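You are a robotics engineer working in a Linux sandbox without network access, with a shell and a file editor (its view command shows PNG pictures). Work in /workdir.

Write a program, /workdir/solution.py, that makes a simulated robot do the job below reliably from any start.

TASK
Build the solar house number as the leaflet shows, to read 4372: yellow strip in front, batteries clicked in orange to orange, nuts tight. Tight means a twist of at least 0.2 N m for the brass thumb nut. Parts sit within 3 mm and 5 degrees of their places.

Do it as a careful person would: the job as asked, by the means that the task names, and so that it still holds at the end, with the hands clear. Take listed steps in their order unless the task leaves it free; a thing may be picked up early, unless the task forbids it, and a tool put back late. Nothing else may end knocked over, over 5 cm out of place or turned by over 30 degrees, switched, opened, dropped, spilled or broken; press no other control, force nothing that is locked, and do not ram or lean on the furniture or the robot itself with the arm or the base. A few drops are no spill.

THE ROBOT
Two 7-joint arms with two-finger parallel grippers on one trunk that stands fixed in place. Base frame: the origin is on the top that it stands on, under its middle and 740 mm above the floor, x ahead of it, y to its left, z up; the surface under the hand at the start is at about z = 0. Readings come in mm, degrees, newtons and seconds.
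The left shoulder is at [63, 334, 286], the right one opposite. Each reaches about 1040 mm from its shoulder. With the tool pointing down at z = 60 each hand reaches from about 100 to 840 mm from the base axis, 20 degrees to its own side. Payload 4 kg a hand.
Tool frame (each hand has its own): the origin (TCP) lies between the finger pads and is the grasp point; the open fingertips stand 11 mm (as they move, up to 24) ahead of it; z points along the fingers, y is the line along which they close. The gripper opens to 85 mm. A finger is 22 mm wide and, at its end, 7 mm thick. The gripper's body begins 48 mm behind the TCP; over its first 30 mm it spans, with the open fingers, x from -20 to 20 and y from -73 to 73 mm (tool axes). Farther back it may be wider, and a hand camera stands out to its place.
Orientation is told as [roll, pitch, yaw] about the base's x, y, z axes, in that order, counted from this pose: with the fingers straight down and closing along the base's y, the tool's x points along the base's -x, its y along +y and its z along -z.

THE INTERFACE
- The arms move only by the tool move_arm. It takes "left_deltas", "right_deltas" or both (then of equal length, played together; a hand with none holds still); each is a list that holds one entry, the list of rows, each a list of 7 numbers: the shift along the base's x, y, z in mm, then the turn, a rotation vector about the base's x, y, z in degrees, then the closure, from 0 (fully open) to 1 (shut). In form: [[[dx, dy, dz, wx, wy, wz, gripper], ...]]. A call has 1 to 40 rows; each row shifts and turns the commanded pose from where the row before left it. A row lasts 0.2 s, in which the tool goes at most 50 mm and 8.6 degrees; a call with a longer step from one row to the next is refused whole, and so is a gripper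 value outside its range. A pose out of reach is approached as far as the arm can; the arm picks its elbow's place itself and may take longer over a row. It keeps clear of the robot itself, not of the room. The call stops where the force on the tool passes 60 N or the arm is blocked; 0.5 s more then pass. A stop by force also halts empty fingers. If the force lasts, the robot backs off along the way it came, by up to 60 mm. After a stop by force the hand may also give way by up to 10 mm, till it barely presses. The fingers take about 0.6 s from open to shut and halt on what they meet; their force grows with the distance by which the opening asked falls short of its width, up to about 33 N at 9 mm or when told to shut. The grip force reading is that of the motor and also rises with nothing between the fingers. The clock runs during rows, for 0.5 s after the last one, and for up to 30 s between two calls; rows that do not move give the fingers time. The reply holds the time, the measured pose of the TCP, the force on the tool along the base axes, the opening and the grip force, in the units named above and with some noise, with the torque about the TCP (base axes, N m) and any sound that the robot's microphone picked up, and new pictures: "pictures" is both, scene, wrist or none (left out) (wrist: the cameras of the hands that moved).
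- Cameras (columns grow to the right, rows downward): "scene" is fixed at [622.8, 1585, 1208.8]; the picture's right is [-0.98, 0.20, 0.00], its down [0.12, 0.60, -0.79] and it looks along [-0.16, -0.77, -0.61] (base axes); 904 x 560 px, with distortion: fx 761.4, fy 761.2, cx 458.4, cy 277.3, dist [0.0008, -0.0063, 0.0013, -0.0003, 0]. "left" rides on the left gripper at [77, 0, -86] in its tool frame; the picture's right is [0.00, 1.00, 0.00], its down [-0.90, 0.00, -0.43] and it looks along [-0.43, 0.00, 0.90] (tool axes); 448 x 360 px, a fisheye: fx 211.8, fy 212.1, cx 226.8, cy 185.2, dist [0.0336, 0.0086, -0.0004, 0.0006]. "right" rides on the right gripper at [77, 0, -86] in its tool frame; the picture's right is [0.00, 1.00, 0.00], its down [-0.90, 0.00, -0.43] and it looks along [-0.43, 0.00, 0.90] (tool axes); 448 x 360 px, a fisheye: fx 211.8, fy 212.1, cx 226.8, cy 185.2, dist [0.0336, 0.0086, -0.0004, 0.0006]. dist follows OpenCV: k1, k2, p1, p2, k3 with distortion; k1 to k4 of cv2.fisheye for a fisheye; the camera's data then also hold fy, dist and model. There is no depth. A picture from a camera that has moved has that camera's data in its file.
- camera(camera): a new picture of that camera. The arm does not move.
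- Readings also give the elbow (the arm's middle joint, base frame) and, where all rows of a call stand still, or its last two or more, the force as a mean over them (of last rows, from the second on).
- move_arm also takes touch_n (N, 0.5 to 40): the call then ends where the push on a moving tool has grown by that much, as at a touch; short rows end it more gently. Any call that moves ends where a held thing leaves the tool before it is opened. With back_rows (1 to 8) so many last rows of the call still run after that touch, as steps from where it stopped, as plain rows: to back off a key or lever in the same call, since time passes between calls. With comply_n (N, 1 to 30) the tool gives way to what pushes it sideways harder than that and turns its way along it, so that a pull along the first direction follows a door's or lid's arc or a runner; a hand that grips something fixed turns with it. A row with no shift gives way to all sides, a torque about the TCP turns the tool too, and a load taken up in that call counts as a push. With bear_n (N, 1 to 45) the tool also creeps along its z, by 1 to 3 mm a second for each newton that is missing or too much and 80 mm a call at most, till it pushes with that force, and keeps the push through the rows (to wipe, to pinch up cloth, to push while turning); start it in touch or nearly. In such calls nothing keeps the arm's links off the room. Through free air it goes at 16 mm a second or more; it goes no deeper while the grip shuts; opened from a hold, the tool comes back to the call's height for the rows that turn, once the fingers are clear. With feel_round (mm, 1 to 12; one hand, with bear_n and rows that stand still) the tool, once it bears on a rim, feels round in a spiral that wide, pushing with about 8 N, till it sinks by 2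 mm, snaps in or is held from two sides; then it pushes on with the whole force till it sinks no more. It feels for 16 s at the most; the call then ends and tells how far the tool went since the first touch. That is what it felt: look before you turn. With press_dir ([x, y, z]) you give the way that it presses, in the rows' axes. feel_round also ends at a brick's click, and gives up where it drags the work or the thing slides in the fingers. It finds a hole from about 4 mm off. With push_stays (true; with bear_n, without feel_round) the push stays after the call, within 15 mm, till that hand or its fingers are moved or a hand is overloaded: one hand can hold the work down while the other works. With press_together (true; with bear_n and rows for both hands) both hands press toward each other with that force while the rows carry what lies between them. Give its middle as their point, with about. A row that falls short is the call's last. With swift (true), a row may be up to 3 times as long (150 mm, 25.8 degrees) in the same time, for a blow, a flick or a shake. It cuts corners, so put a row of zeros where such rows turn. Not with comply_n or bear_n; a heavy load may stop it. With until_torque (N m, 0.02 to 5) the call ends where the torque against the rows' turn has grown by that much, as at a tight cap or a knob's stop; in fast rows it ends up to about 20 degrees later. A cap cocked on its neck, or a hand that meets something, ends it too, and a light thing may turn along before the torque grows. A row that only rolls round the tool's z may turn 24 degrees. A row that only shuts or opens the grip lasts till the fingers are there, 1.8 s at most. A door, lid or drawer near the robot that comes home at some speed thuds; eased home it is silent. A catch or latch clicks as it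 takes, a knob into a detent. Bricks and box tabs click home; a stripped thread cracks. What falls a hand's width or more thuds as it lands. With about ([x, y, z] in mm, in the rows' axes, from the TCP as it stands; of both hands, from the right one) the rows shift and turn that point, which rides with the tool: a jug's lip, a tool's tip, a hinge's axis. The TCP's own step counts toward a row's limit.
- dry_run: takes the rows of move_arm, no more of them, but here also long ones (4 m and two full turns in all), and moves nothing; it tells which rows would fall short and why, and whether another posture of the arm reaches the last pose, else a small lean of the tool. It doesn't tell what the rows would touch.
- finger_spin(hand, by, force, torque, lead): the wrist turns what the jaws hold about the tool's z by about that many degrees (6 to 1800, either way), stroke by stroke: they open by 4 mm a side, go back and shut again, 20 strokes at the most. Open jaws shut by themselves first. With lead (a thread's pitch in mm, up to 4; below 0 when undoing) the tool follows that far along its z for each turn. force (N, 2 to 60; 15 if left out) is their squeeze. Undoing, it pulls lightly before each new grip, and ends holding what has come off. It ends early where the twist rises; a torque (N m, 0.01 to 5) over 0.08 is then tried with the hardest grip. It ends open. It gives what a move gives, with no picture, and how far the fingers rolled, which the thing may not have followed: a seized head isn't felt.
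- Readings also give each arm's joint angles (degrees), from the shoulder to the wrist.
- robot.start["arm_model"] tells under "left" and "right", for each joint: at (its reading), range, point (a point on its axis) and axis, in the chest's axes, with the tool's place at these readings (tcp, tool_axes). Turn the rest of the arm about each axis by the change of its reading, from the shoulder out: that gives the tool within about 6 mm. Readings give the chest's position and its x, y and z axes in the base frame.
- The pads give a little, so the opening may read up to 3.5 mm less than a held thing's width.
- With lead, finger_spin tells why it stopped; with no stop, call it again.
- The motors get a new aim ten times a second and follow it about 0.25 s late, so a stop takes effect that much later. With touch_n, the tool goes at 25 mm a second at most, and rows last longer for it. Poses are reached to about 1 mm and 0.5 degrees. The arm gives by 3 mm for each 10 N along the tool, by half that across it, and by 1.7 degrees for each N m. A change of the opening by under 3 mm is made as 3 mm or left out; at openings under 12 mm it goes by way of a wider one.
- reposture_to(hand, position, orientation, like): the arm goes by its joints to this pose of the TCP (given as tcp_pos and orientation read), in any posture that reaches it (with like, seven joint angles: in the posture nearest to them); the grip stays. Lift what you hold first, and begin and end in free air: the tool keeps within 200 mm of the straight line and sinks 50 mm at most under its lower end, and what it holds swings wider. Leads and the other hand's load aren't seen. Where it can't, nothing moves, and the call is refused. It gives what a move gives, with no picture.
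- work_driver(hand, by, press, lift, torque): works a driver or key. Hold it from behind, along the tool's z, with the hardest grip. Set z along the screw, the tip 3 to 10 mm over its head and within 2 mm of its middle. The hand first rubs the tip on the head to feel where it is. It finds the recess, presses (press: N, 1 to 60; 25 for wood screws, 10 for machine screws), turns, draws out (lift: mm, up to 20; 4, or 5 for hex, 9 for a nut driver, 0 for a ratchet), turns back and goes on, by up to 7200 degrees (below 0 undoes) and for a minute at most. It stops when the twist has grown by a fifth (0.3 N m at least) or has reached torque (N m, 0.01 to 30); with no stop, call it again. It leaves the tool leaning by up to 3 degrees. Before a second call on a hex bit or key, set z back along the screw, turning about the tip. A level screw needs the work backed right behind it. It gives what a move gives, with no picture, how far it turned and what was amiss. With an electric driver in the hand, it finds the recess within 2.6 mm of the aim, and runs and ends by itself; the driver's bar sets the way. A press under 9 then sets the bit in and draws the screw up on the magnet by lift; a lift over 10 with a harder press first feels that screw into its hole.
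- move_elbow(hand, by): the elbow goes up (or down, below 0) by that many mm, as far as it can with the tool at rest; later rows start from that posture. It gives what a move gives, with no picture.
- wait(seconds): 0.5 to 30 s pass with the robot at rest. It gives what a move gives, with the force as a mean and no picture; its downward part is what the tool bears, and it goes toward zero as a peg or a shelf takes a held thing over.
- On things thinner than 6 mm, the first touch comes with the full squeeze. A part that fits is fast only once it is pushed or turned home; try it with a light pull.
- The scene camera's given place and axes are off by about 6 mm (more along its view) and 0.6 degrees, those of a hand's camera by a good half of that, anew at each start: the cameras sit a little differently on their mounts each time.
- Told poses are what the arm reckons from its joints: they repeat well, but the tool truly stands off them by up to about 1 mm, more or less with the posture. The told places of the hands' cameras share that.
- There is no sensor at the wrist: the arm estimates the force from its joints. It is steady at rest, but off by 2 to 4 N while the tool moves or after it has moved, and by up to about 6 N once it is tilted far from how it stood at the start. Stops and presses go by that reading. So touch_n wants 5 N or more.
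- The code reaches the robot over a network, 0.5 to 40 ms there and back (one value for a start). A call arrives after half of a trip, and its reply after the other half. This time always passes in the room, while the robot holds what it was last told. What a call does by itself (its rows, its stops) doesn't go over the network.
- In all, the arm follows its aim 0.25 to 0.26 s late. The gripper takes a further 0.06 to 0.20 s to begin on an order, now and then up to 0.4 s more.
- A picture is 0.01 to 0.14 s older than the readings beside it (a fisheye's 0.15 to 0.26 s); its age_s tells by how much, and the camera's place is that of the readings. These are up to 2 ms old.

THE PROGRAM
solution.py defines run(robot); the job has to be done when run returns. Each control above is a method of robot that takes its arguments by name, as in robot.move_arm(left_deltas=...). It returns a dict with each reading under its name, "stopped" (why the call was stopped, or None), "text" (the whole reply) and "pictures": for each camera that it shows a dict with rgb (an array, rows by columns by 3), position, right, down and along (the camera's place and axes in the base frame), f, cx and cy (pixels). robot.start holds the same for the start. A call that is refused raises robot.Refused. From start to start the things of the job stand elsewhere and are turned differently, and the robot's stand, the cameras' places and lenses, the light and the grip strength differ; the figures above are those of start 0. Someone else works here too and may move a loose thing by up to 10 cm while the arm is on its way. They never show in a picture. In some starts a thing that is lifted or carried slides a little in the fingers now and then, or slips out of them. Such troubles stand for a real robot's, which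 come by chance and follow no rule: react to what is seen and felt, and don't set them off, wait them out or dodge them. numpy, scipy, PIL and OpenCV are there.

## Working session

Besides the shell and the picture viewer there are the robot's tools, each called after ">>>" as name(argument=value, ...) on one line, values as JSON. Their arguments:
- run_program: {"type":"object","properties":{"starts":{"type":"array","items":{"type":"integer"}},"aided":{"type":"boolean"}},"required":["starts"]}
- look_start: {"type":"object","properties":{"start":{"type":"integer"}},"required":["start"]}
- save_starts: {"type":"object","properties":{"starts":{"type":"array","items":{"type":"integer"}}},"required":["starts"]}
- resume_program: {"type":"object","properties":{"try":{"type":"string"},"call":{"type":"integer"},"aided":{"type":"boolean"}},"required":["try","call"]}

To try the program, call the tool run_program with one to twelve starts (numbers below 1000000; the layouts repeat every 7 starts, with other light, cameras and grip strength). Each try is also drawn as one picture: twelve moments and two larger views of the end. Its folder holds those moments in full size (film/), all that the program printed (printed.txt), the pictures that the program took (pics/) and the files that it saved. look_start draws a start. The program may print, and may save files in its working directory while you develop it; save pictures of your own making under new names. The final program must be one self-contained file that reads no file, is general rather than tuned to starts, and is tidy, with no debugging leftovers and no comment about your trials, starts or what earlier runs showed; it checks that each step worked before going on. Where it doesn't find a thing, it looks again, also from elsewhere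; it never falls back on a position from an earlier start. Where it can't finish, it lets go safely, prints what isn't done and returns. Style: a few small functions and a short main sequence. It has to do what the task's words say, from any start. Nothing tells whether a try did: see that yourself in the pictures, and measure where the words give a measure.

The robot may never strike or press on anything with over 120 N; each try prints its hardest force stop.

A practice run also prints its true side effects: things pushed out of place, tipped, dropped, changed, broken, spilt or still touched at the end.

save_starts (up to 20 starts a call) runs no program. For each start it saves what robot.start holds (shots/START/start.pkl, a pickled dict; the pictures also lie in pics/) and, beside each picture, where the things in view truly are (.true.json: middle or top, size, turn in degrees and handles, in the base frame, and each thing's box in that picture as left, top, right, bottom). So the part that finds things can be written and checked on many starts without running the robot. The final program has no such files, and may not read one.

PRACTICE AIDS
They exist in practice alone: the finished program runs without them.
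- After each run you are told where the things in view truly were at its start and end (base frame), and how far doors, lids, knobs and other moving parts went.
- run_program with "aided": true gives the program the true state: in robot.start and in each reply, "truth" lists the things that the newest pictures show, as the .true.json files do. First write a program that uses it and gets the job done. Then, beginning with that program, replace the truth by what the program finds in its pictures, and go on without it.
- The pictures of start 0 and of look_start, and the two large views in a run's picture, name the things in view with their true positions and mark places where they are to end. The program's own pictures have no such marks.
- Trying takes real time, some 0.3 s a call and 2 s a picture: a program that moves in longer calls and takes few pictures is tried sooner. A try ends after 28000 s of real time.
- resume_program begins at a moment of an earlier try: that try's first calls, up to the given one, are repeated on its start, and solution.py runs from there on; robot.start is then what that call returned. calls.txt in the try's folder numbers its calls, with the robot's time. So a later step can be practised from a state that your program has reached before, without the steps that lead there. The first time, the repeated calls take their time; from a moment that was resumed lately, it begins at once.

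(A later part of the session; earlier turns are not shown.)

```bash
cd /workdir; cat src/a_geometry.py src/b_parts.py src/c_arm.py
```

```text
import contextlib
import functools
import itertools

import cv2
import numpy as np
from scipy.sparse.csgraph import dijkstra
from scipy.spatial.transform import Rotation

HANDS = ("left", "right")
X, Y, Z = np.eye(3)


# ---------------------------------------------------------------- poses and solids

def pose(position=(0, 0, 0), rotation=np.eye(3)):
    matrix = np.eye(4)
    matrix[:3, :3], matrix[:3, 3] = rotation, position
    return matrix


def shift(x=0.0, y=0.0, z=0.0):
    return pose((x, y, z))


def turn(x=0.0, y=0.0, z=0.0):
    """The pose that turns by this rotation vector, in degrees."""
    return pose(rotation=Rotation.from_rotvec([x, y, z], degrees=True).as_matrix())


def inverse(matrix):
    return pose(-matrix[:3, :3].T @ matrix[:3, 3], matrix[:3, :3].T)


def place(matrix, points):
    return np.asarray(points, float) @ matrix[:3, :3].T + matrix[:3, 3]


def step_between(start, end):
    """Shift and rotation vector, in the outer frame, that lead from one pose to another."""
    spin = Rotation.from_matrix(end[:3, :3] @ start[:3, :3].T).as_rotvec(degrees=True)
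    return np.r_[end[:3, 3] - start[:3, 3], spin]


def advance(start, step, pivot=None):
    """The pose reached from the start by a shift and a turn about the outer frame's axes, through its origin or a pivot."""
    pivot = start[:3, 3] if pivot is None else pivot
    return shift(*pivot + step[:3]) @ turn(*step[3:]) @ shift(*-pivot) @ start


def gap(start, end):
    """Distance and angle between two poses."""
    step = step_between(start, end)
    return np.linalg.norm(step[:3]), np.linalg.norm(step[3:])


def unit(vectors):
    return vectors / (np.linalg.norm(vectors, axis=-1, keepdims=True) + 1e-12)


def heading(matrix):
    return np.degrees(np.arctan2(matrix[1, 0], matrix[0, 0]))


def slant(matrix):
    return np.degrees(np.arccos(np.clip(matrix[2, 2], -1, 1)))


def prism(bottom, top, colour):
    """A convex solid between two rings of corners; colour None stands for one whose edges are not used."""
    return np.array(bottom, float), np.array(top, float), colour


def box(xs, ys, zs, colour):
    ring = [(xs[0], ys[0]), (xs[1], ys[0]), (xs[1], ys[1]), (xs[0], ys[1])]
    return prism(*[[(x, y, z) for x, y in ring] for z in zs], colour)


def rod(start, end, radius, colour, end_radius=None, sides=20):
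    axis = unit(np.subtract(end, start, dtype=float))
    across = unit(np.cross(axis, Y if abs(axis[1]) < 0.9 else X))
    angles = np.arange(sides)[:, None] * 2 * np.pi / sides
    ring = (np.cos(angles) * across + np.sin(angles) * np.cross(axis, across)) * (1 + 3.3 / sides ** 2)
    return prism(start + radius * ring, end + (end_radius or radius) * ring, colour)


class Shape:
    """A union of convex solids, with their faces and edges laid out for ray casting."""

    def __init__(self, solids):
        corners, normals, offsets, edges, owners = [], [], [], [], []
        for index, (bottom, top, _) in enumerate(solids):
            count, corner, face = len(bottom), len(corners), len(normals)
            middle = (bottom.mean(0) + top.mean(0)) / 2
            for a, b, c in [(bottom[i], bottom[i - 1], top[i]) for i in range(count)] + [bottom[:3], top[:3]]:
                normal = unit(np.cross(b - a, c - a))
                normals.append(normal * np.sign(normal @ (a - middle)))
                offsets.append(normals[-1] @ a)
                owners.append(index)
            for i in range(count):
                a, b, side = corner + i, corner + (i - 1) % count, face + i
                edges += [(a, b, side, face + count), (a + count, b + count, side, face + count + 1),
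                          (a, a + count, side, face + (i + 1) % count)]
            corners += [*bottom, *top]
        self.corners, self.normals, self.offsets = np.array(corners), np.array(normals), np.array(offsets)
        self.edges, self.owners = np.array(edges), np.array(owners)
        self.first_faces = np.searchsorted(owners, np.arange(len(solids)))
        self.colours = np.array([solids[owner][2] or (np.nan,) * 3 for owner in owners], float)
        self.pieces = [((bottom.mean(0) + top.mean(0)) / 2, colour) for bottom, top, colour in solids]
        self.bounds = np.array([self.corners.min(0), self.corners.max(0)])

    def cast(self, origins, rays):
        """Depth (inf for a miss) and face of each ray's first hit."""
        origins, rays = np.broadcast_arrays(origins, rays + 1e-9)
        depth, face = np.full(len(rays), np.inf), np.zeros(len(rays), int)
        slabs = (self.bounds[:, None] - origins) / rays
        near = slabs.min(0).max(1) < slabs.max(0).min(1)
        if near.any():
            slope = rays[near] @ self.normals.T + 1e-12
            reach = (self.offsets - origins[near] @ self.normals.T) / slope
            inward = np.where(slope < 0, reach, -np.inf)
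            enter = np.maximum.reduceat(inward, self.first_faces, axis=1)
            leave = np.minimum.reduceat(np.where(slope > 0, reach, np.inf), self.first_faces, axis=1)
            enter[(enter > leave) | (enter < 0)] = np.inf
            depth[near] = enter.min(1)
            face[near] = np.where(self.owners == enter.argmin(1)[:, None], inward, -np.inf).argmax(1)
        return depth, face

    def front_edges(self, origin):
        """The edges of the coloured faces that are turned to the origin."""
        facing = (self.normals @ origin > self.offsets) & ~np.isnan(self.colours[:, 0])
        return self.edges[facing[self.edges[:, 2:]].any(1)]

    def distance(self, points):
        """A lower bound of each point's distance from the shape."""
        distance = np.linalg.norm(points - np.clip(points, *self.bounds), axis=-1)
        near = distance < 100
        beyond_faces = np.maximum.reduceat(points[near] @ self.normals.T - self.offsets, self.first_faces, axis=1)
        distance[near] = np.maximum(beyond_faces.min(1), distance[near])
        return distance


# ---------------------------------------------------------------- the kit
# Each part has x to the right, -y to the front and z up, as the leaflet shows it.

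WOOD, BLACK, GREY, WHITE = (200, 168, 118), (48, 47, 50), (100, 102, 108), (215, 213, 208)
STEEL, YELLOW, BRASS, SHADOW = (170, 168, 165), (215, 190, 100), (170, 135, 40), (45, 37, 22)
ORANGE, GREEN, BLUE, TIN = (205, 105, 35), (45, 125, 65), (32, 38, 72), (105, 88, 65)
SLOTS, BAYS, STUDS = (-102, -34, 34, 102), (-66, 0, 66), (-150, 150)
DIGITS = {  # the stroke of each digit on its tile, as (x, z)
    "2": [(-13, 58), (-8, 67), (1, 68), (9, 62), (9, 52), (-11, 24), (18, 24)],
    "3": [(-11, 64), (-3, 69), (6, 66), (9, 57), (3, 47), (-3, 46), (7, 41), (10, 31), (4, 22), (-5, 21), (-12, 25)],
    "4": [(8, 18), (8, 70), (-14, 39), (17, 39)],
    "5": [(12, 67), (-7, 67), (-7, 47), (3, 49), (10, 42), (10, 30), (3, 22), (-6, 21), (-13, 25)],
    "7": [(-16, 66), (12, 66), (-8, 20)]}


def frame_solids():
    solids = [box((-164, 164), (-39.4, 39.4), (0, 13), BLACK), box((-50.3, 50.3), (-34.1, -21.8), (13, 14.3), YELLOW)]
    solids += [box((max(x - 9.5, -139), min(x + 9.5, 139)), (-10, 10), (13, 78), BLACK) for x in range(-136, 137, 68)]
    for x in STUDS:
        solids += [rod((x, 0, 13), (x, 0, 106), 7.8, BLACK), rod((x, 0, 106), (x, 0, 127.5), 3, STEEL),
                   rod((x, 0, 127.5), (x, 0, 129), 3, STEEL, end_radius=2)]
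    return solids


def rail_solids():
    solids = [box((-165, 165), (-24, 24), (0, 11), GREY), box((-129, 129), (-26.3, -23.9), (2, 9), YELLOW)]
    for x in BAYS:
        solids += [box((x + 25.8, x + 28.7), (-7.8, 7.8), (10, 22), ORANGE),
                   box((x - 28.7, x - 25.8), (-7.8, 7.8), (10, 22), STEEL),
                   box((x + 16.1, x + 24.1), (-17.4, -15.4), (10, 11.2), WHITE),
                   box((x + 19.1, x + 21.1), (-20.4, -12.4), (10, 11.2), WHITE)]
    return solids + [rod((x, 0, -0.1), (x, 0, 11.1), 3.9, SHADOW) for x in STUDS]


def hood_solids():
    return [box((-165, 165), (-23.9, 23.9), (0, 5.6), BLACK), box((-105.7, 105.7), (-23.9, 23.9), (5, 23.4), BLACK),
            box((-100.5, 100.5), (-20.3, 20.3), (20, 23.7), BLUE)]


def battery_solids():
    return [rod((-24.6, 0, 0), (9.2, 0, 0), 6.9, GREEN), rod((9.2, 0, 0), (23.4, 0, 0), 6.9, ORANGE),
            rod((-24.8, 0, 0), (-24, 0, 0), 4.9, TIN), rod((23, 0, 0), (25, 0, 0), 2.6, TIN)]


def nut_solids():
    return [rod((0, 0, 0), (0, 0, 6), 8, BRASS), rod((0, 0, 6), (0, 0, 16), 13.1, BRASS),
            rod((0, 0, -0.1), (0, 0, 16.1), 3.4, SHADOW)]


def stand_solids():
    """The mast and the columns of the arms."""
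    return [rod((0, 0, 0), (0, 0, 48), 52, None), box((-100, 80), (-30, 30), (48, 112), None),
            rod((10, 0, 100), (-210, 0, 900), 24, None, sides=12),
            *[rod((60, y, z), (60, y, 240), radius, None) for y in (330, -330) for z, radius in ((0, 50), (50, 64))]]


class Kind:
    """A sort of thing: its shape, its number, the height at which it is laid out, how it may fall and be pinched.

    A fall is a tilt about x, a tilt about y and the height of the lowest corner.
    A pinch is a point, the direction across the pads, the width there and how far the tips reach below the point.
    """

    def __init__(self, name, solids, count=1, height=0, falls=(), pinches=()):
        self.name, self.shape, self.count, self.rest, self.pinches = name, Shape(solids), count, shift(z=height), pinches
        self.middle, self.falls = self.shape.bounds.mean(0), []
        for about_x, about_y, above in falls:
            tilted = turn(x=about_x) @ turn(y=about_y) @ shift(*-self.middle)
            self.falls.append(shift(z=above - self.lowest(tilted)) @ tilted)

    def lowest(self, where):
        return place(where, self.shape.corners)[:, 2].min()


ALONG = (0, -20, 20, -50, 50, -85, 85)
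FRAME = Kind("frame", frame_solids())
RAIL = Kind("rail", rail_solids(), falls=[(0, 0, 5), (0, 6, 0), (0, -6, 0), (180, 0, 0), (146, 0, 0), (-146, 0, 0)],
            pinches=[((x, -1.1, 6), Y, 50.3, 4) for x in ALONG])
HOOD = Kind("hood", hood_solids(), falls=[(0, 0, 5), (0, 6, 0), (90, 0, 0), (180, 0, 0)],
            pinches=[((x, 0, 12), across, width, 9) for x in ALONG for across, width in ((Y, 48), (Z, 23.7))])
TILE = Kind("tile", [box((-29.8, 29.8), (-3.95, 3.95), (0, 89.4), WHITE)], 5, 8,
            falls=list(itertools.product(range(0, 91, 15), (0, 30, 60, 90), (4, 18))),
            pinches=[((0, 0, 76), Y, 9, 17), ((0, 0, 76), X, 59.6, 3), ((0, 0, 45), X, 59.6, 3)])
BATTERY = Kind("battery", battery_solids(), 3, 13, falls=[(0, 0, 0)],
               pinches=[((0, 0, 0), Y, 13.7, 3.7), *[((0, y, 0), X, 49.5, 3.7) for y in (0, -6, 6)]])
NUT = Kind("nut", nut_solids(), 2, falls=[(0, 0, 8), (50, 0, 0), (90, 0, 0), (180, 0, 0)],
           pinches=[((0, 0, 11), turn(z=yaw)[:3, 0], 25.6, 3.7) for yaw in range(0, 180, 30)])
LEAFLET = Kind("leaflet", [prism(*[[(x, -96, 4), (x, -93, 2), (x, 57, 263), (x, 54, 265)] for x in (-210, 210)], WHITE),
                           prism(*[[(x, -85, 0), (x, 96, 0), (x, 55, 245)] for x in (-170, 170)], None)])
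STAND = Kind("stand", stand_solids())
WALL = Kind("wall", [box((-2000, 2000), (0, 500), (0, 2000), None)])


class Part:
    """A thing whose pose is kept relative to what carries it: an arm, another part or, with None, the table."""

    def __init__(self, kind, local, carrier=None):
        self.kind, self.local, self.carrier = kind, local, carrier
        self.digit, self.grip, self.fallen = None, None, False

    @property
    def pose(self):
        return self.local if self.carrier is None else self.carrier.pose @ self.local

    @property
    def middle(self):
        return place(self.pose, self.kind.middle)

    @property
    def tilt(self):
        return slant(self.pose)

    def distance(self, where):
        """How far its farthest corner is from where it would be in this pose."""
        return np.linalg.norm(place(self.pose - where, self.kind.shape.corners), axis=1).max()

    def overlaps(self, other):
        core = self.kind.middle + 0.07 * (np.indices((11, 11, 11)).reshape(3, -1).T - 5) * np.ptp(self.kind.shape.bounds, axis=0)
        return other.kind.shape.distance(place(inverse(other.pose) @ self.pose, core)).min() <= 0


# ---------------------------------------------------------------- arms

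TOOL_DOWN = np.diag([-1.0, 1.0, -1.0, 1.0])
UPPER_ARM, FOREARM, WRIST_TO_TCP = 420.8, 314.4, 309.5
PAD = 10  # half the width of a finger pad
LIMIT_MARGIN = np.array([6, 6, 6, 2.5, 6, 5, 8])
ELBOW, HAND, FINGERS = 6, 12, 20  # where these begin in the list of an arm's balls


def fingertip(width):
    """How far the fingertips stand ahead of the TCP at this opening."""
    return np.sqrt(57.15 ** 2 - (width / 2 - 4.9) ** 2) - 32.6


def hand_balls(width):
    """Balls (x, y, z, radius) in the tool frame that fill the gripper, its camera and the wrist."""
    tip = fingertip(width)
    balls = [(0, 0, -100, 44), (0, 0, -145, 44), (0, 0, -195, 45), (0, 0, -250, 56),
             (76, 0, -98, 24), (50, 0, -115, 20), (58, 28, -158, 24), (58, -28, -158, 24)]
    for side in (-1, 1):
        balls += [(x, side * (width / 2 + 4), tip - up, 4.5) for x in (-7, 7) for up in (4.5, 16, 28)]
        balls += [(0, side * (width / 2 + 13), tip - 50, 19), (0, side * (width / 4 + 32), -64, 20)]
    return np.array(balls, float)


def zyz_angles(rotations, flip):
    sign = -1 if flip else 1
    r = rotations
    return np.stack([np.arctan2(sign * r[:, 1, 2], sign * r[:, 0, 2]), sign * np.arccos(np.clip(r[:, 2, 2], -1, 1)),
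                     np.arctan2(sign * r[:, 2, 1], -sign * r[:, 2, 0])], 1)


def waypoints(targets):
    """Poses at short steps along straight moves through the targets."""
    for start, end in zip(targets, targets[1:]):
        step = step_between(start, end)
        count = int(max(np.linalg.norm(step[:3]) / 15, np.linalg.norm(step[3:]) / 6)) + 1
        yield from [advance(start, step * (index + 1) / count) for index in range(count)]


class Chain:
    """The kinematics of one arm; postures are rows of seven joint angles."""

    def __init__(self, model, chest):
        self.limits = np.transpose(model["range"]) + [LIMIT_MARGIN, -LIMIT_MARGIN]
        self.limits[0, [0, 1, 3]], self.limits[1, 0] = (-140, -45, 18), 105  # the arm stays in front, its elbow bent
        self.lay_out(np.add(model["point"], chest), unit(np.array(model["axis"])),
                     pose(np.add(model["tcp"], chest), np.transpose(model["tool_axes"])))
        self.lay_out(*[part[0] for part in self.frames(-np.array([model["at"]]))])
        self.signs = np.round(self.axes.sum(1))
        self.shoulder = np.array([*self.points[0, :2], self.points[1, 2]])

    def lay_out(self, points, axes, tool):
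        self.points, self.axes, self.tool, self.twists = points, axes, tool, np.zeros((7, 1, 4, 4))
        self.twists[:, 0, :3] = np.stack([np.cross(axes, column) for column in (X, Y, Z, -points)], 2)

    def frames(self, postures):
        """Joint points, joint axes and tool pose of each posture."""
        angles = np.radians(postures).T[..., None, None]
        turns = np.eye(4) + np.sin(angles) * self.twists + (1 - np.cos(angles)) * (self.twists @ self.twists)
        links = np.stack(list(itertools.accumulate(turns, np.matmul)), 1)
        points, axes = [(links[..., :3, :3] @ vectors[..., None])[..., 0] for vectors in (self.points, self.axes)]
        return points + links[..., :3, 3], axes, links[:, -1] @ self.tool

    def allows(self, postures):
        return ((postures > self.limits[0]) & (postures < self.limits[1])).all(-1)

    def spans(self, target):
        return 245 < np.linalg.norm(place(target, (0, 0, -WRIST_TO_TCP)) - self.shoulder) < UPPER_ARM + FOREARM - 8

    def converge(self, postures, target):
        """The postures near the given ones that reach the target, and which of them do."""
        for _ in range(3):
            points, axes, tools = self.frames(postures)
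            spin = np.cross(tools[:, :3, :3], target[:3, :3], axis=-2).sum(2) / 2
            error = np.c_[target[:3, 3] - tools[:, :3, 3], 300 * spin]
            columns = np.concatenate([np.cross(axes, tools[:, None, :3, 3] - points), 300 * axes], 2)
            weights = np.linalg.solve(columns.transpose(0, 2, 1) @ columns + 4 * np.eye(6), error[..., None])
            postures = postures + np.degrees(columns @ weights)[..., 0]
        return postures, (np.linalg.norm(error, axis=1) < 1) & self.allows(postures)

    def postures(self, target):
        """Postures that reach the target with the elbow at various places, and how far it is swung aside in each."""
        reach = place(target, (0, 0, -WRIST_TO_TCP)) - self.shoulder
        length, line = np.linalg.norm(reach), unit(reach)
        along = (UPPER_ARM ** 2 - FOREARM ** 2 + length ** 2) / (2 * length)
        up = unit(Z - line * line[2])
        swivel = np.radians([0, -8, 8, -18, 18, -30, 30, -45, 45, -60, 60])[:, None]
        outward = np.cos(swivel) * up + np.sin(swivel) * np.cross(line, up)
        elbow = line * along + np.sqrt(UPPER_ARM ** 2 - along ** 2) * outward
        upper, lower, hinge = unit(elbow), unit(reach - elbow), unit(np.cross(elbow, reach))
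        upper_frame = np.stack([np.cross(hinge, upper), hinge, upper], 2)
        wrist_frame = np.stack([np.cross(hinge, lower), hinge, lower], 1) @ target[:3, :3] @ self.tool[:3, :3].T
        bend = np.arccos((upper * lower).sum(1))
        seeds = np.degrees(np.concatenate([np.c_[zyz_angles(upper_frame, a), bend, zyz_angles(wrist_frame, b)]
                                           for a in (0, 1) for b in (0, 1)])) * self.signs
        postures, reached = self.converge(seeds, target)
        reached &= (np.abs(postures[:, 2]) < 110) & (np.abs(postures[:, 4]) < 120)
        return postures[reached], np.degrees(np.abs(np.tile(swivel[:, 0], 4)))[reached]

    def awkwardness(self, postures):
        """A cost for twisted links, a wrist that is bent back and joints near their limits."""
        cramp = np.clip(20 - np.minimum(postures - self.limits[0], self.limits[1] - postures), 0, None)
        return 0.3 * np.abs(postures[..., [2, 4]]).sum(-1) + 100 * (postures[..., 5] < 8) + cramp @ [1, 1, 1, 0.5, 1, 1, 2]

    def follow(self, postures, targets):
        """The postures passed from each given one on straight tool moves through the targets, and which get through."""
        passed, through = [postures], np.ones(len(postures), bool)
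        for target in waypoints(targets):
            postures, reached = self.converge(postures, target)
            through &= reached & (np.abs(postures - passed[-1]).max(1) < 25)
            passed.append(postures)
        return np.stack(passed, 1), through

    def balls(self, postures, tool_balls):
        """Centres and radii of the balls that fill the arm from the shoulder to what it holds."""
        points, axes, tools = self.frames(postures)
        shoulder, elbow, wrist = np.broadcast_to(self.shoulder, points[:, 0].shape), points[:, 3], points[:, 5]
        links = [shoulder + share * (elbow - shoulder) for share in (0, .17, .33, .5, .67, .83, 1)]
        links += [elbow + share * (wrist - elbow) for share in (.2, .4, .6, .8, 1)]
        hand = tool_balls[:, :3] @ tools[:, :3, :3].transpose(0, 2, 1) + tools[:, None, :3, 3]
        radii = [62, 64, 66, 60, 58, 60, 66, 58, 50, 42, 48, 54]
        return np.concatenate([np.stack(links, 1), hand], 1), np.r_[radii, tool_balls[:, 3]]
```

```bash
cd /workdir; cat src/d_vision.py src/e_robot.py
```

```text
# ---------------------------------------------------------------- measuring in pictures

SIDE_SHADE = np.array([0.78, 0.72, 0.63])
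TINTS = {  # ranges of green against purple, red against blue, and log brightness
    WOOD: ((0.01, 0.065), (0.11, 0.28), (-0.55, 9)), BLACK: ((-0.3, 0.1), (-1, 0.3), (-9, -0.75)),
    GREY: ((-0.05, 0.05), (-0.08, 0.07), (-0.75, -0.1)), WHITE: ((-0.05, 0.05), (-0.08, 0.1), (0.05, 9)),
    BLUE: ((-1, 0.03), (-1, 0.01), (-9, 9)), GREEN: ((0.2, 2), (-1, 0.2), (-9, 9)),
    ORANGE: ((-1, -0.01), (0.15, 1), (-9, 9)), YELLOW: ((0.06, 0.3), (0.11, 1), (-9, 9)),
    BRASS: ((0.07, 0.4), (0.11, 1), (-9, 9))}


def likeness(image, colour):
    """From 0 to 1, how much each pixel looks like a thing of this colour."""
    red, green, blue = np.moveaxis(image + 8, -1, 0)
    total = red + green + blue
    features = np.stack([(2 * green - red - blue) / total, (red - blue) / total, np.log(total / 500)], -1)
    low, high = np.transpose(TINTS[colour])
    return np.float32(np.clip(0.5 + np.minimum(features - low, high - features) / [0.03, 0.05, 0.25], 0, 1).prod(-1))


def finger_solids(width):
    """The pads, whose outlines are used, and the links and body that only hide things."""
    tip, inner = fingertip(width) - 1.2, width / 2 - 0.45
    solids = [box((-22, 22), (-48, 48), (-140, -48), None)]
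    for side in (-1, 1):
        links = (([(inner + 5, tip - 4), (inner + 14, tip - 4), (inner + 19, tip - 38), (inner + 5, tip - 38)], 9),
                 ([(inner - 2, tip - 34), (inner + 34, tip - 38), (76, -90), (0, -80)], 22))
        solids += [prism(*[[(x, side * y, z) for y, z in ring] for x in (-half, half)], None) for ring, half in links]
        solids.append(box((-9.55, 9.55), (side * inner, side * (inner + 7.9)), (tip - 37.5, tip), BLACK))
    return solids


class View:
    """A hand camera's picture, balanced so that the table has the colour WOOD."""

    def __init__(self, picture, arm):
        self.arm, self.tool, self.fingers = arm, arm.pose, Shape(finger_solids(arm.width))
        self.focal, self.centre = np.array([picture["f"], picture["fy"]]), np.array([picture["cx"], picture["cy"]])
        self.angles = np.linspace(0, np.pi, 3000)
        self.radii = self.angles * np.polyval([*picture["dist"][::-1], 1], np.minimum(self.angles, 1.5) ** 2)
        image = np.float32(picture["rgb"])
        red, green, blue = image[:240:3, ::3].reshape(-1, 3).T + 1
        wooden = (red > 70) & (np.abs(green / red - 0.84) < 0.13) & (np.abs(blue / red - 0.58) < 0.2)
        table = np.median([red[wooden], green[wooden], blue[wooden]], axis=1) if wooden.sum() > 300 else WOOD
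        self.image = image * np.float32(np.divide(WOOD, table))
        self.likeness = functools.cache(functools.partial(likeness, self.image))
        self.clear = np.ones(image.shape[:2], np.float32)
        self.hide([arm, arm.load] if arm.load else [arm])

    @property
    def camera(self):
        return self.tool @ self.arm.camera.local

    def pixels(self, points):
        local = place(inverse(self.camera), points)
        angle = np.arctan2(np.linalg.norm(local[..., :2], axis=-1), local[..., 2])
        return self.centre + self.focal * unit(local[..., :2]) * np.interp(angle, self.angles, self.radii)[..., None]

    def rays(self, pixels):
        flat = (pixels - self.centre) / self.focal
        angle = np.interp(np.linalg.norm(flat, axis=-1, keepdims=True), self.radii, self.angles)
        return np.concatenate([unit(flat) * np.sin(angle), np.cos(angle)], -1) @ self.camera[:3, :3].T

    def shows(self, pixels):
        size = np.array(self.image.shape[1::-1])
        inside = ((pixels > 3) & (pixels < size - 4)).all(-1)
        return inside & (np.linalg.norm(pixels - self.centre, axis=-1) < size[0] / 2)

    def colours(self, pixels, image=None):
        grid = np.float32(pixels)
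        return cv2.remap(self.image if image is None else image, grid[..., 0], grid[..., 1], cv2.INTER_LINEAR)

    def body(self, part):
        """Shape and pose of a part; an arm stands for its fingers as they were in this picture."""
        if part is self.arm:
            return self.fingers, self.tool
        return part.kind.shape, self.tool @ part.local if part.carrier is self.arm else part.pose

    def hide(self, parts):
        """Leave what these parts cover out of searches."""
        rows, columns = self.clear.shape
        pixels = np.stack(np.mgrid[1.5:columns:4, 1.5:rows:4], -1).reshape(-1, 2)
        clear = self.shows(pixels) & (self.render(pixels, parts)[1][:, 0] < 0)
        self.clear *= cv2.resize(np.float32(clear).reshape(columns // 4, -1).T, (columns, rows)) > 0.9

    def render(self, pixels, parts):
        """The colour expected at each pixel, and the part and face that give it."""
        rays, origin = self.rays(pixels), self.camera[:3, 3]
        depth, colour = np.full(len(rays), np.inf), np.tile(np.float64(WOOD), (len(rays), 1))
        hits = np.full((len(rays), 2), -1)
        for index, (shape, where) in enumerate(map(self.body, parts)):
            reach, face = shape.cast(place(inverse(where), origin), rays @ where[:3, :3])
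            nearer = reach < depth
            light = np.clip(shape.normals[face[nearer]] @ where[2, :3], 0, 1)[:, None]
            colour[nearer] = shape.colours[face[nearer]] * (SIDE_SHADE + light * (1 - SIDE_SHADE))
            depth[nearer], hits[nearer, 0], hits[nearer, 1] = reach[nearer], index, face[nearer]
        return colour, hits


def edge_samples(view, part, others):
    """Points on the part's edges that should show clearly, with their pixels, normals and colour steps."""
    shape, where = view.body(part)
    edges = shape.front_edges(place(inverse(where), view.camera[:3, 3]))
    ends = shape.corners[edges[:, :2]]
    lengths = np.linalg.norm(np.diff(view.pixels(place(where, ends)), axis=1)[:, 0], axis=1)
    counts = np.clip(2.2 * np.sqrt(lengths) - 2, 1, 40).astype(int)
    shares = np.concatenate([np.zeros(0)] + [(np.arange(count) + 0.5) / count for count in counts])[:, None]
    edges, ends = np.repeat(edges, counts, 0), np.repeat(ends, counts, 0)
    points = ends[:, 0] + shares * (ends[:, 1] - ends[:, 0])
    pixels = view.pixels(place(where, points))
    normals = unit(view.pixels(place(where, points + 0.01 * unit(ends[:, 1] - ends[:, 0]))) - pixels)[:, ::-1] * [1, -1]
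    probes = pixels[:, None] + np.array([-0.1, 0.1, -1.4, 1.4, -3, 3])[:, None] * normals[:, None]
    parts = [part] + [other for other in [view.arm, *others] if other is not part]
    colours, hits = view.render(probes.reshape(-1, 2), parts)
    colours, hits = colours.reshape(-1, 6, 3), hits.reshape(-1, 6, 2)[:, :2]
    step = colours[:, 0] - colours[:, 1]
    contrast, clutter = np.linalg.norm(step, axis=1), np.linalg.norm(colours[:, 2:4] - colours[:, :2], axis=2).max(1)
    own = ((hits[..., :1] == 0) & (hits[..., 1:] == edges[:, None, 2:])).any((1, 2))
    if part.kind is TILE:  # the rack may hide a tile's foot; its faint sides tell how it leans
        own &= place(where, points)[:, 2] > 0.7 * place(where, TILE.middle)[2] - 5
    least = 35 if part.kind is TILE and part.fallen else 40
    keep = own & view.shows(pixels) & (contrast > least) & (clutter < contrast / 2) & ~np.isnan(colours).any((1, 2))
    return points[keep], pixels[keep], normals[keep], step[keep]


def match_edges(view, part, others, reach):
    """Where the part's edges are found within reach pixels: points, pixels, normals and weights (0: not found)."""
    points, pixels, normals, steps = edge_samples(view, part, others)
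    if not len(points):
        return points, pixels, normals, np.zeros(0)
    offsets = np.arange(-reach - 1, reach + 1.01, 0.25)
    lines = pixels[:, None] + offsets[:, None] * normals[:, None]
    profiles = sum(view.colours(lines + aside * normals[:, None, ::-1] * [1, -1]) for aside in (-1, 0, 1)) / 3
    hues = unit(steps - 0.8 * steps.mean(1, keepdims=True))
    changes = profiles[:, :-6] - profiles[:, 6:]
    glossy = (part.kind is NUT) & (np.linalg.norm(steps, axis=1, keepdims=True) < 110)  # glare can reverse these steps
    slopes = np.where(glossy, np.linalg.norm(changes, axis=2), np.einsum("nsc,nc->ns", changes, hues))
    before, peak, after, offsets = slopes[:, :-2], slopes[:, 1:-1], slopes[:, 2:], offsets[4:-4]
    merit = np.where((peak >= before) & (peak > after), peak * np.exp(-0.5 * (offsets / (reach + 1)) ** 2), 0)
    best = np.arange(len(points)), merit.argmax(1)
    before, peak, after = before[best], peak[best], after[best]
    found = (merit[best] > 0) & (peak > np.maximum(8, 0.12 * (steps * hues).sum(1)))
    offset = offsets[best[1]] + found * 0.125 * (after - before) / np.maximum(2 * peak - before - after, 1e-6)
    return points, pixels + offset[:, None] * normals, normals, found * np.minimum(peak / 40, 1)


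def edge_errors(matches):
    """The distances in pixels between the modelled edges and the found ones, and their weights."""
    errors = [((view.pixels(place(view.body(part)[1], points)) - pixels) * normals).sum(1)
              for view, part, (points, pixels, normals, _) in matches]
    return np.concatenate(errors), np.concatenate([match[2][3] for match in matches])


def fit(pairs, freedom, others, reaches=(6, 3, 2), pivot=None):
    """Adjust poses until the edges of each (view, part) pair lie on those in the picture.

    freedom gives for each part or camera how far it may be off (mm and degrees, in its carrier's axes).
    Returns how well each part then agrees.
    """
    starts, spread = [item.local for item in freedom], np.concatenate(list(freedom.values()), dtype=float)
    free, state = np.flatnonzero(spread), np.zeros(len(spread))

    def errors_at(values):
        for item, start, step in zip(freedom, starts, (values * spread).reshape(-1, 6)):
            item.local = advance(start, step, pivot)
        return edge_errors(matches)

    for reach in reaches:
        matches = [(view, part, match_edges(view, part, others, reach)) for view, part in pairs]
        errors, weights = errors_at(state)
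        slopes = np.transpose([errors_at(state + 1e-3 * axis)[0] - errors for axis in np.eye(len(state))[free]]) / 1e-3
        change = np.zeros(len(free))
        for scale in (reach, reach / 2, reach / 4, reach / 4):
            trust = weights / (1 + ((errors + slopes @ change) / scale) ** 2) / (0.2 * reach + 0.2) ** 2
            change = -np.linalg.solve(slopes.T * trust @ slopes + np.eye(len(free)), slopes.T * trust @ errors + state[free])
        state[free] += change
        errors_at(state)
    return {part: agreement([match for match in matches if match[1] is part], 0.65 * reach) for _, part in pairs}


def agreement(matches, tolerance):
    """The share of a part's edges that lie on the picture's, in the direction where it is least; nan if hidden."""
    errors, weights = edge_errors(matches)
    if len(errors) < 8:
        return np.nan
    moved = [[(view, part, (points + 0.1 * axis, *rest)) for view, part, (points, *rest) in matches] for axis in (X, Y, Z)]
    sway = unit(np.transpose([edge_errors(shifted)[0] - errors for shifted in moved]))[:, :2] ** 2
    shares = ((weights > 0) & (np.abs(errors) < tolerance)) @ sway / (sway.sum(0) + sway.max(0) + 1e-9)
    return min(shares[sway.sum(0) > 2.5], default=np.nan)


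# ---------------------------------------------------------------- finding things

def seen(views, points, colour):
    """For a grid of points, from 1 (this colour) to -1 (wood), with near views counting most; 0 where none shows it."""
    total = weight = 0
    for view in views:
        pixels = view.pixels(points)
        share = view.colours(pixels, view.clear) * (300 / np.linalg.norm(points - view.camera[:3, 3], axis=-1)) ** 4
        total = total + share * view.colours(pixels, view.likeness(colour) - view.likeness(WOOD))
        weight = weight + share
    return np.float32(total / (weight + 0.005))


def table_grid(centre, radius, step):
    offsets = np.arange(-radius, radius + step, step)
    return np.stack(np.meshgrid(centre[0] + offsets, centre[1] + offsets, [0], indexing="ij"), -1)[:, :, 0]


def marks(kind, rest, margin):
    """Points on a resting part that have a colour (weight above 0) and points around it that lack it (below 0)."""
    corners = place(rest, kind.shape.corners)
    inner, outer = [], []
    for low, high in zip(corners.min(0)[:2], corners.max(0)):
        count = round(0.75 * np.sqrt(high - low))
        middles = low + (np.arange(count) + 0.5) / count * (high - low)
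        inner.append(np.r_[middles[0], middles, middles[-1]])
        outer.append(np.r_[low - margin, middles, high + margin])
    inner, outer = [np.stack(np.meshgrid(*axes, [500]), -1).reshape(-1, 3) for axes in (inner, outer)]
    depth, face = kind.shape.cast(place(inverse(rest), inner), -rest[2, :3])
    colours = [tuple(colour) for colour in kind.shape.colours[face]]
    usable = np.isfinite(depth) & [colour in TINTS for colour in colours]
    inside, around = usable & (inner == outer).all(1), usable & (inner != outer).any(1)
    weights = inside / inside.sum() - around / around.sum()
    return [(*outer[i, :2], round((500 - depth[i]) / 3) * 3, colours[i], weights[i]) for i in np.flatnonzero(usable)]


def likely_poses(kind, rest, views, centre, radius, least):
    """Scores and poses within the radius at which the views show the part's colours, the likeliest first."""
    size = np.ptp(place(rest, kind.shape.corners), axis=0)[:2]
    step = round(np.clip(size.min() / 8, 3, 10))
    border = int(np.linalg.norm(size) / 2 / step) + 4
    points, template = table_grid(centre, radius + border * step, step), marks(kind, rest, 1.3 * step + 2)
    layers = {(z, colour): seen(views, points + z * Z, colour) for z, colour in {m[2:4] for m in template}}
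    count = len(points) - 2 * border
    best, best_yaw = np.zeros((2, count, count), np.float32)
    for yaw in np.arange(0, 360, np.degrees(2 * step / size.max())):
        score = np.zeros_like(best)
        cells = np.rint(place(turn(z=yaw), [mark[:3] for mark in template]) / step).astype(int) + border
        for (row, column, _), (_, _, z, colour, weight) in zip(cells, template):
            score += np.float32(weight) * layers[z, colour][row:row + count, column:column + count]
        best_yaw[score > best], best = yaw, np.maximum(best, score)
    for _ in range(kind.count + 3):
        row, column = np.unravel_index(best.argmax(), best.shape)
        if best[row, column] > least:
            yield best[row, column], shift(*points[row + border, column + border]) @ turn(z=best_yaw[row, column]) @ rest
        cv2.circle(best, (int(column), int(row)), int(size.max() / 2 / step) + 1, 0, -1)


def resemblance(kind, where, views):
    """How well the coloured pieces of a part in this pose show their colours."""
    return np.sum([seen(views, place(where, [[middle]]), colour) for middle, colour in kind.shape.pieces if colour in TINTS])


def back_edge(views, frame):
    """The pose of the table's edge behind the frame: x along it, y away from the table."""
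    points = table_grid(frame[:3, 3], 900, 10)
    wooden, depths, options = -seen(views, points, WHITE), np.arange(250, 900, 5), []
    for yaw in range(-45, 46):
        strips = np.histogram(place(inverse(frame @ turn(z=yaw)), points)[..., 1], depths, weights=wooden)[0]
        beyond = strips[::-1].cumsum()[::-1]
        options.append((beyond.min(), yaw, depths[beyond.argmin()]))
    _, yaw, depth = min(options)
    return frame @ turn(z=yaw) @ shift(y=depth)


def digit_fits(tile, views, parts):
    """How well each digit matches the ink on the tile's front face."""
    xs, zs = np.meshgrid(np.arange(-22, 23, 2), np.arange(14, 77, 2))
    points = place(tile.pose, np.stack([xs, np.full(xs.shape, -4), zs], -1))
    ink, weight = np.zeros((2, *xs.shape))
    for view in views:
        sight = place(inverse(tile.pose), view.camera[:3, 3]) - [0, 0, 45]
        pixels = view.pixels(points)
        shown = view.shows(pixels) & (view.render(pixels.reshape(-1, 2), [tile, view.arm, *parts])[1][:, 0] == 0).reshape(xs.shape)
        if -unit(sight)[1] > 0.25 and shown.mean() > 0.5:
            share, red = shown * (sight[1] / (sight @ sight)) ** 4, view.colours(pixels)[..., 0]
            ink, weight = ink - share * red / red[shown].mean(), weight + share
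    fits = dict.fromkeys(DIGITS, 0)
    for digit, stroke in DIGITS.items() if (weight > 0).mean() > 0.7 else ():
        drawn = cv2.polylines(np.zeros((90, 60), np.float32), [np.add(stroke, (30, 0))], False, 1, 8)
        fits[digit] = np.corrcoef(cv2.blur(drawn, (7, 7))[zs, xs + 30][weight > 0], ink[weight > 0] / weight[weight > 0])[0, 1]
    return fits


def read_digit(tile, views, parts):
    """If the tile's digit is plain to read, note it and turn the tile's pose so that it is in front and upright."""
    start, readings = tile.local, []
    for flip in (turn(), turn(z=180), turn(x=180), turn(y=180)):
        tile.local = start @ shift(*TILE.middle) @ flip @ shift(*-TILE.middle)
        readings += [(fits + 0.05 * tile.local[2, 2], digit, tile.local) for digit, fits in digit_fits(tile, views, parts).items()]
    second, first = sorted(readings, key=lambda reading: reading[0])[-2:]
    tile.digit, tile.local = first[1:] if first[0] > max(0.7, second[0] + 0.08) else (None, start)


# ---------------------------------------------------------------- moving

OPEN, MARGIN, SWITCH_COST = 85, 12, 30
CARRY_HEIGHT, ABOVE_PARTS, ABOVE_LEAFLET = 170, 130, 270


class Setback(Exception):
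    """Something went wrong that another attempt may put right."""


class Blocked(Setback):
    """The arm has no free way to where it should go."""


class Missing(Exception):
    """The job cannot go on."""


class Arm:
    """One arm with its latest readings, its camera and what it holds."""

    def __init__(self, robot, hand):
        self.robot, self.hand, self.closure, self.load, self.kind = robot, hand, 0.0, None, None
        self.chain = Chain(robot.start["arm_model"][hand], robot.start["chest position"])
        self.read(robot.start)
        picture = robot.start["pictures"][hand]
        axes = Rotation.from_matrix(np.transpose([picture["right"], picture["down"], picture["along"]])).as_matrix()
        self.camera = Part(None, inverse(self.pose) @ pose(picture["position"], axes), self)
        self.parked, self.trail = self.joints, [self.joints]

    def read(self, reply):
        def reading(name):
            return np.array(reply[f"{self.hand}_{name}"])

        rotation = Rotation.from_euler("xyz", reading("orientation"), degrees=True).as_matrix()
        self.reply, self.pose = reply, pose(reading("tcp_pos"), rotation) @ TOOL_DOWN
        self.joints, self.width, self.force = reading("joint angles"), reading("grip_width"), reading("ft_force")
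        if self.load and self.width < 4:
            raise Setback(f"the {self.load.kind.name} slipped out of the fingers")

    def play(self, steps, **options):
        rows = [[*map(float, step), self.closure] for step in steps]
        self.read(self.robot.move_arm(**{f"{self.hand}_deltas": [rows]}, **options))

    def move(self, target, pace=35, **options):
        """Go straight to the target; tells whether the call ended early."""
        step = step_between(self.pose, target)
        count = min(int(max(np.linalg.norm(step[:3]) / pace, np.linalg.norm(step[3:]) / 6)) + 1, 40)
        self.play([step / count] * count, **options)
        return bool(self.reply["stopped"])

    def reach(self, target, within=3):
        """Go straight to the target through free air, and correct what the arm falls short."""
        for _ in range(3):
            if self.move(target) or np.linalg.norm(step_between(self.pose, target) / [within, within, 3, 3, 3, 0.7 * within]) < 1:
                break
        if self.reply["stopped"] or gap(self.pose, target)[0] > 5:
            raise Setback("the arm was held up")

    def touch_down(self, target, force, pace=10):
        """Go down toward the target till the hand presses with this force; returns how far above it that is."""
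        for _ in range(3):
            before = self.pose[2, 3]
            if not self.move(shift(z=-6 - 1.2 * force) @ target, pace, touch_n=force):
                raise Setback("nothing was there to touch")
            if min(before - self.pose[2, 3], self.pose[2, 3] - target[2, 3]) < 1.5:
                break
        return self.pose[2, 3] - target[2, 3]

    def aim_jaws(self, width):
        """Set the opening for the next move."""
        self.closure = float(np.clip(1 - width / OPEN, 0, 1))

    def grip(self, width):
        self.aim_jaws(width)
        self.play(np.zeros((1, 6)))

    def swing(self, goal):
        """Go to a posture by the joints."""
        self.trail = [goal, self.joints, *self.trail[:22]]
        for posture in np.linspace(self.joints, goal, int(np.abs(goal - self.joints).max() / 60) + 2)[1:]:
            tool = self.chain.frames([posture])[2][0] @ TOOL_DOWN
            orientation = Rotation.from_matrix(tool[:3, :3]).as_euler("xyz", degrees=True)
            try:
                self.read(self.robot.reposture_to(hand=self.hand, position=tool[:3, 3].tolist(),
                                                  orientation=orientation.tolist(), like=posture.tolist()))
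            except self.robot.Refused:
                for tool in self.chain.frames(np.linspace(self.joints, posture, 5)[1:])[2]:
                    self.reach(tool)
            if self.reply["stopped"]:
                raise Setback("the arm was held up")

    def look(self):
        self.play(np.zeros((1, 6)), pictures="wrist")
        return View(self.reply["pictures"][self.hand], self)

    def balls(self):
        """Balls in the tool frame that fill the hand and what it holds."""
        return np.concatenate([hand_balls(self.width), *([load_balls(self.load)] if self.load else [])])


def load_balls(part):
    low, high = part.kind.shape.bounds
    counts = np.ceil((high - low) / 26).astype(int)
    cell = (high - low) / counts
    centres = place(part.local, low + (np.indices(counts).reshape(3, -1).T + 0.5) * cell)
    return np.c_[centres, np.full(len(centres), np.linalg.norm(cell) / 2)]


def ball_gaps(centres, radii, other_centres, other_radii):
    """How far each ball is from the nearest of the other balls."""
    distances = np.linalg.norm(centres[..., None, :] - other_centres[..., None, :, :], axis=-1)
    return (distances - other_radii).min(-1) - radii


class Bench:
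    """The two arms and what is known of the things around them. One arm works while the other is parked."""

    def __init__(self, robot):
        self.arms = [Arm(robot, hand) for hand in HANDS]
        self.parts, self.floor, self.active = [Part(STAND, shift())], ABOVE_LEAFLET, self.arms[0]
        self.frame, self.lost, self.bare, self.failed, self.random = None, {}, [], [], np.random.default_rng(0)

    def other(self, arm):
        return self.arms[arm is self.arms[0]]

    def room(self, arm, postures, balls, floor, taken=None, beside=None):
        """The least free distance around the arm in each posture.

        The fingers may touch the part to be taken; the other arm is parked or in the posture beside.
        """
        other = self.other(arm)
        centres, radii = arm.chain.balls(postures, balls)
        neighbour = other.chain.balls([other.parked if beside is None else beside], hand_balls(OPEN))
        gaps = [ball_gaps(centres, radii, *neighbour) - 10, centres[:, ELBOW:, 2] - radii[ELBOW:] - floor,
                ball_gaps(centres[:, HAND:], radii[HAND:], centres[:, :ELBOW], radii[:ELBOW]) - 5]
        for part in self.parts:
            if part is not arm.load:
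                some = slice(ELBOW // 2, FINGERS if part is taken else None)
                gaps.append(part.kind.shape.distance(place(inverse(part.pose), centres[:, some])) - radii[some])
        return np.concatenate(gaps, 1).min(1)

    def approach(self, arm, targets, balls, width=OPEN, taken=None):
        """Cost and posture at the first target from which straight moves lead safely through the rest; inf if none."""
        if all(map(arm.chain.spans, targets)):
            postures, swivel = arm.chain.postures(targets[0])
            clear = self.room(arm, postures, balls, self.floor) > MARGIN / 2
            ways, through = arm.chain.follow(postures[clear], targets if clear.any() else [])
            costs = swivel[clear] + arm.chain.awkwardness(ways).max(1) + 0.1 * np.abs(ways[:, 0] - arm.joints).max(1)
            for index in [index for index in costs.argsort() if through[index]][:6]:
                if self.room(arm, ways[index], hand_balls(width), 0, taken).min() > 0.5:
                    return costs[index], ways[index, 0]
        return np.inf, None

    def route(self, arm, goal, clearance):
        """The quickest way to the goal through earlier and random postures that keeps this clearance; empty if none."""
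        def room(postures):
            return self.room(arm, postures, arm.balls(), self.floor, beside=self.other(arm).joints)

        def passable(start, end):
            postures = np.linspace(start, end, int(np.abs(end - start).max() / 2.5) + 2)
            away = np.abs(postures[:, None] - nodes[:2]).max(2)
            return (room(postures) > np.minimum((room(nodes[:2]) - 4 + clearance / 20 * away).min(1), clearance)).all()

        nodes = arm.joints + self.random.choice([0, 0.25, 0.5, 0.75, 1], (500, 1)) * (goal - arm.joints)
        nodes += self.random.normal(size=(500, 7)) * [30, 25, 15, 25, 15, 20, 20] * self.random.uniform(0.1, 1.5, (500, 1))
        nodes = np.r_[[arm.parked], arm.trail, nodes[arm.chain.allows(nodes)]]
        nodes = np.r_[[arm.joints, goal], nodes[room(nodes) > clearance][:130]]
        lengths, checked = np.linalg.norm((nodes[:, None] - nodes) * [1, 1, 1, 1, 1, 1, 0.5], axis=2) + 15, set()
        for _ in range(400):
            path, before = [1], dijkstra(lengths, indices=0, return_predecessors=True)[1]
            while path[0] > 0:
                path.insert(0, before[path[0]])
            if path[0] < 0:
                break
            for a, b in set(zip(path, path[1:])) - checked:
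                checked.add((a, b))
                lengths[a, b] = lengths[b, a] = lengths[a, b] * passable(nodes[a], nodes[b])
            if lengths[path[:-1], path[1:]].all():
                return nodes[path[1:]]
        return []

    def travel(self, arm, goal):
        if np.ptp(arm.chain.balls([arm.joints, goal], arm.balls())[0], axis=0).max() > 10:
            way = next(filter(len, (self.route(arm, goal, clearance) for clearance in (30, 20, 12, 6))), None)
            if way is None:
                raise Blocked("no free way for the arm")
            for posture in way:
                arm.swing(posture)

    def bring(self, arm, goal):
        """Park the other arm and take this one to the posture."""
        self.active, other = arm, self.other(arm)
        self.travel(other, other.parked)
        self.travel(arm, goal)

    def look_at(self, point, towards, distance=320):
        """A view of the point from about this direction, or None if no hand gets there."""
        arms = [self.active] if self.active.load else self.arms
        for lean in (0, 18):
            options = []
            for arm, spin, roll in itertools.product(arms, range(0, 360, 90) if lean else [0], range(0, 360, 45)):
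                camera = shift(*point) @ facing(towards) @ turn(z=spin) @ turn(x=lean) @ turn(z=roll) @ shift(z=-distance)
                cost, posture = self.approach(arm, [camera @ shift(*-arm.camera.local[:3, 3])], arm.balls())
                options.append((cost + SWITCH_COST * (arm is not self.active), arm, posture))
            cost, arm, posture = min(options, key=lambda option: option[0])
            if cost < np.inf:
                with contextlib.suppress(Blocked):
                    self.bring(arm, posture)
                    return arm.look()
        return None


def facing(direction, across=(0.1, 1, 0)):
    """The turn of a tool that comes from this direction and closes about along across."""
    along = -unit(np.asarray(direction, float))
    ahead = unit(np.cross(across, along))
    return pose(rotation=np.c_[ahead, np.cross(along, ahead), along])
```

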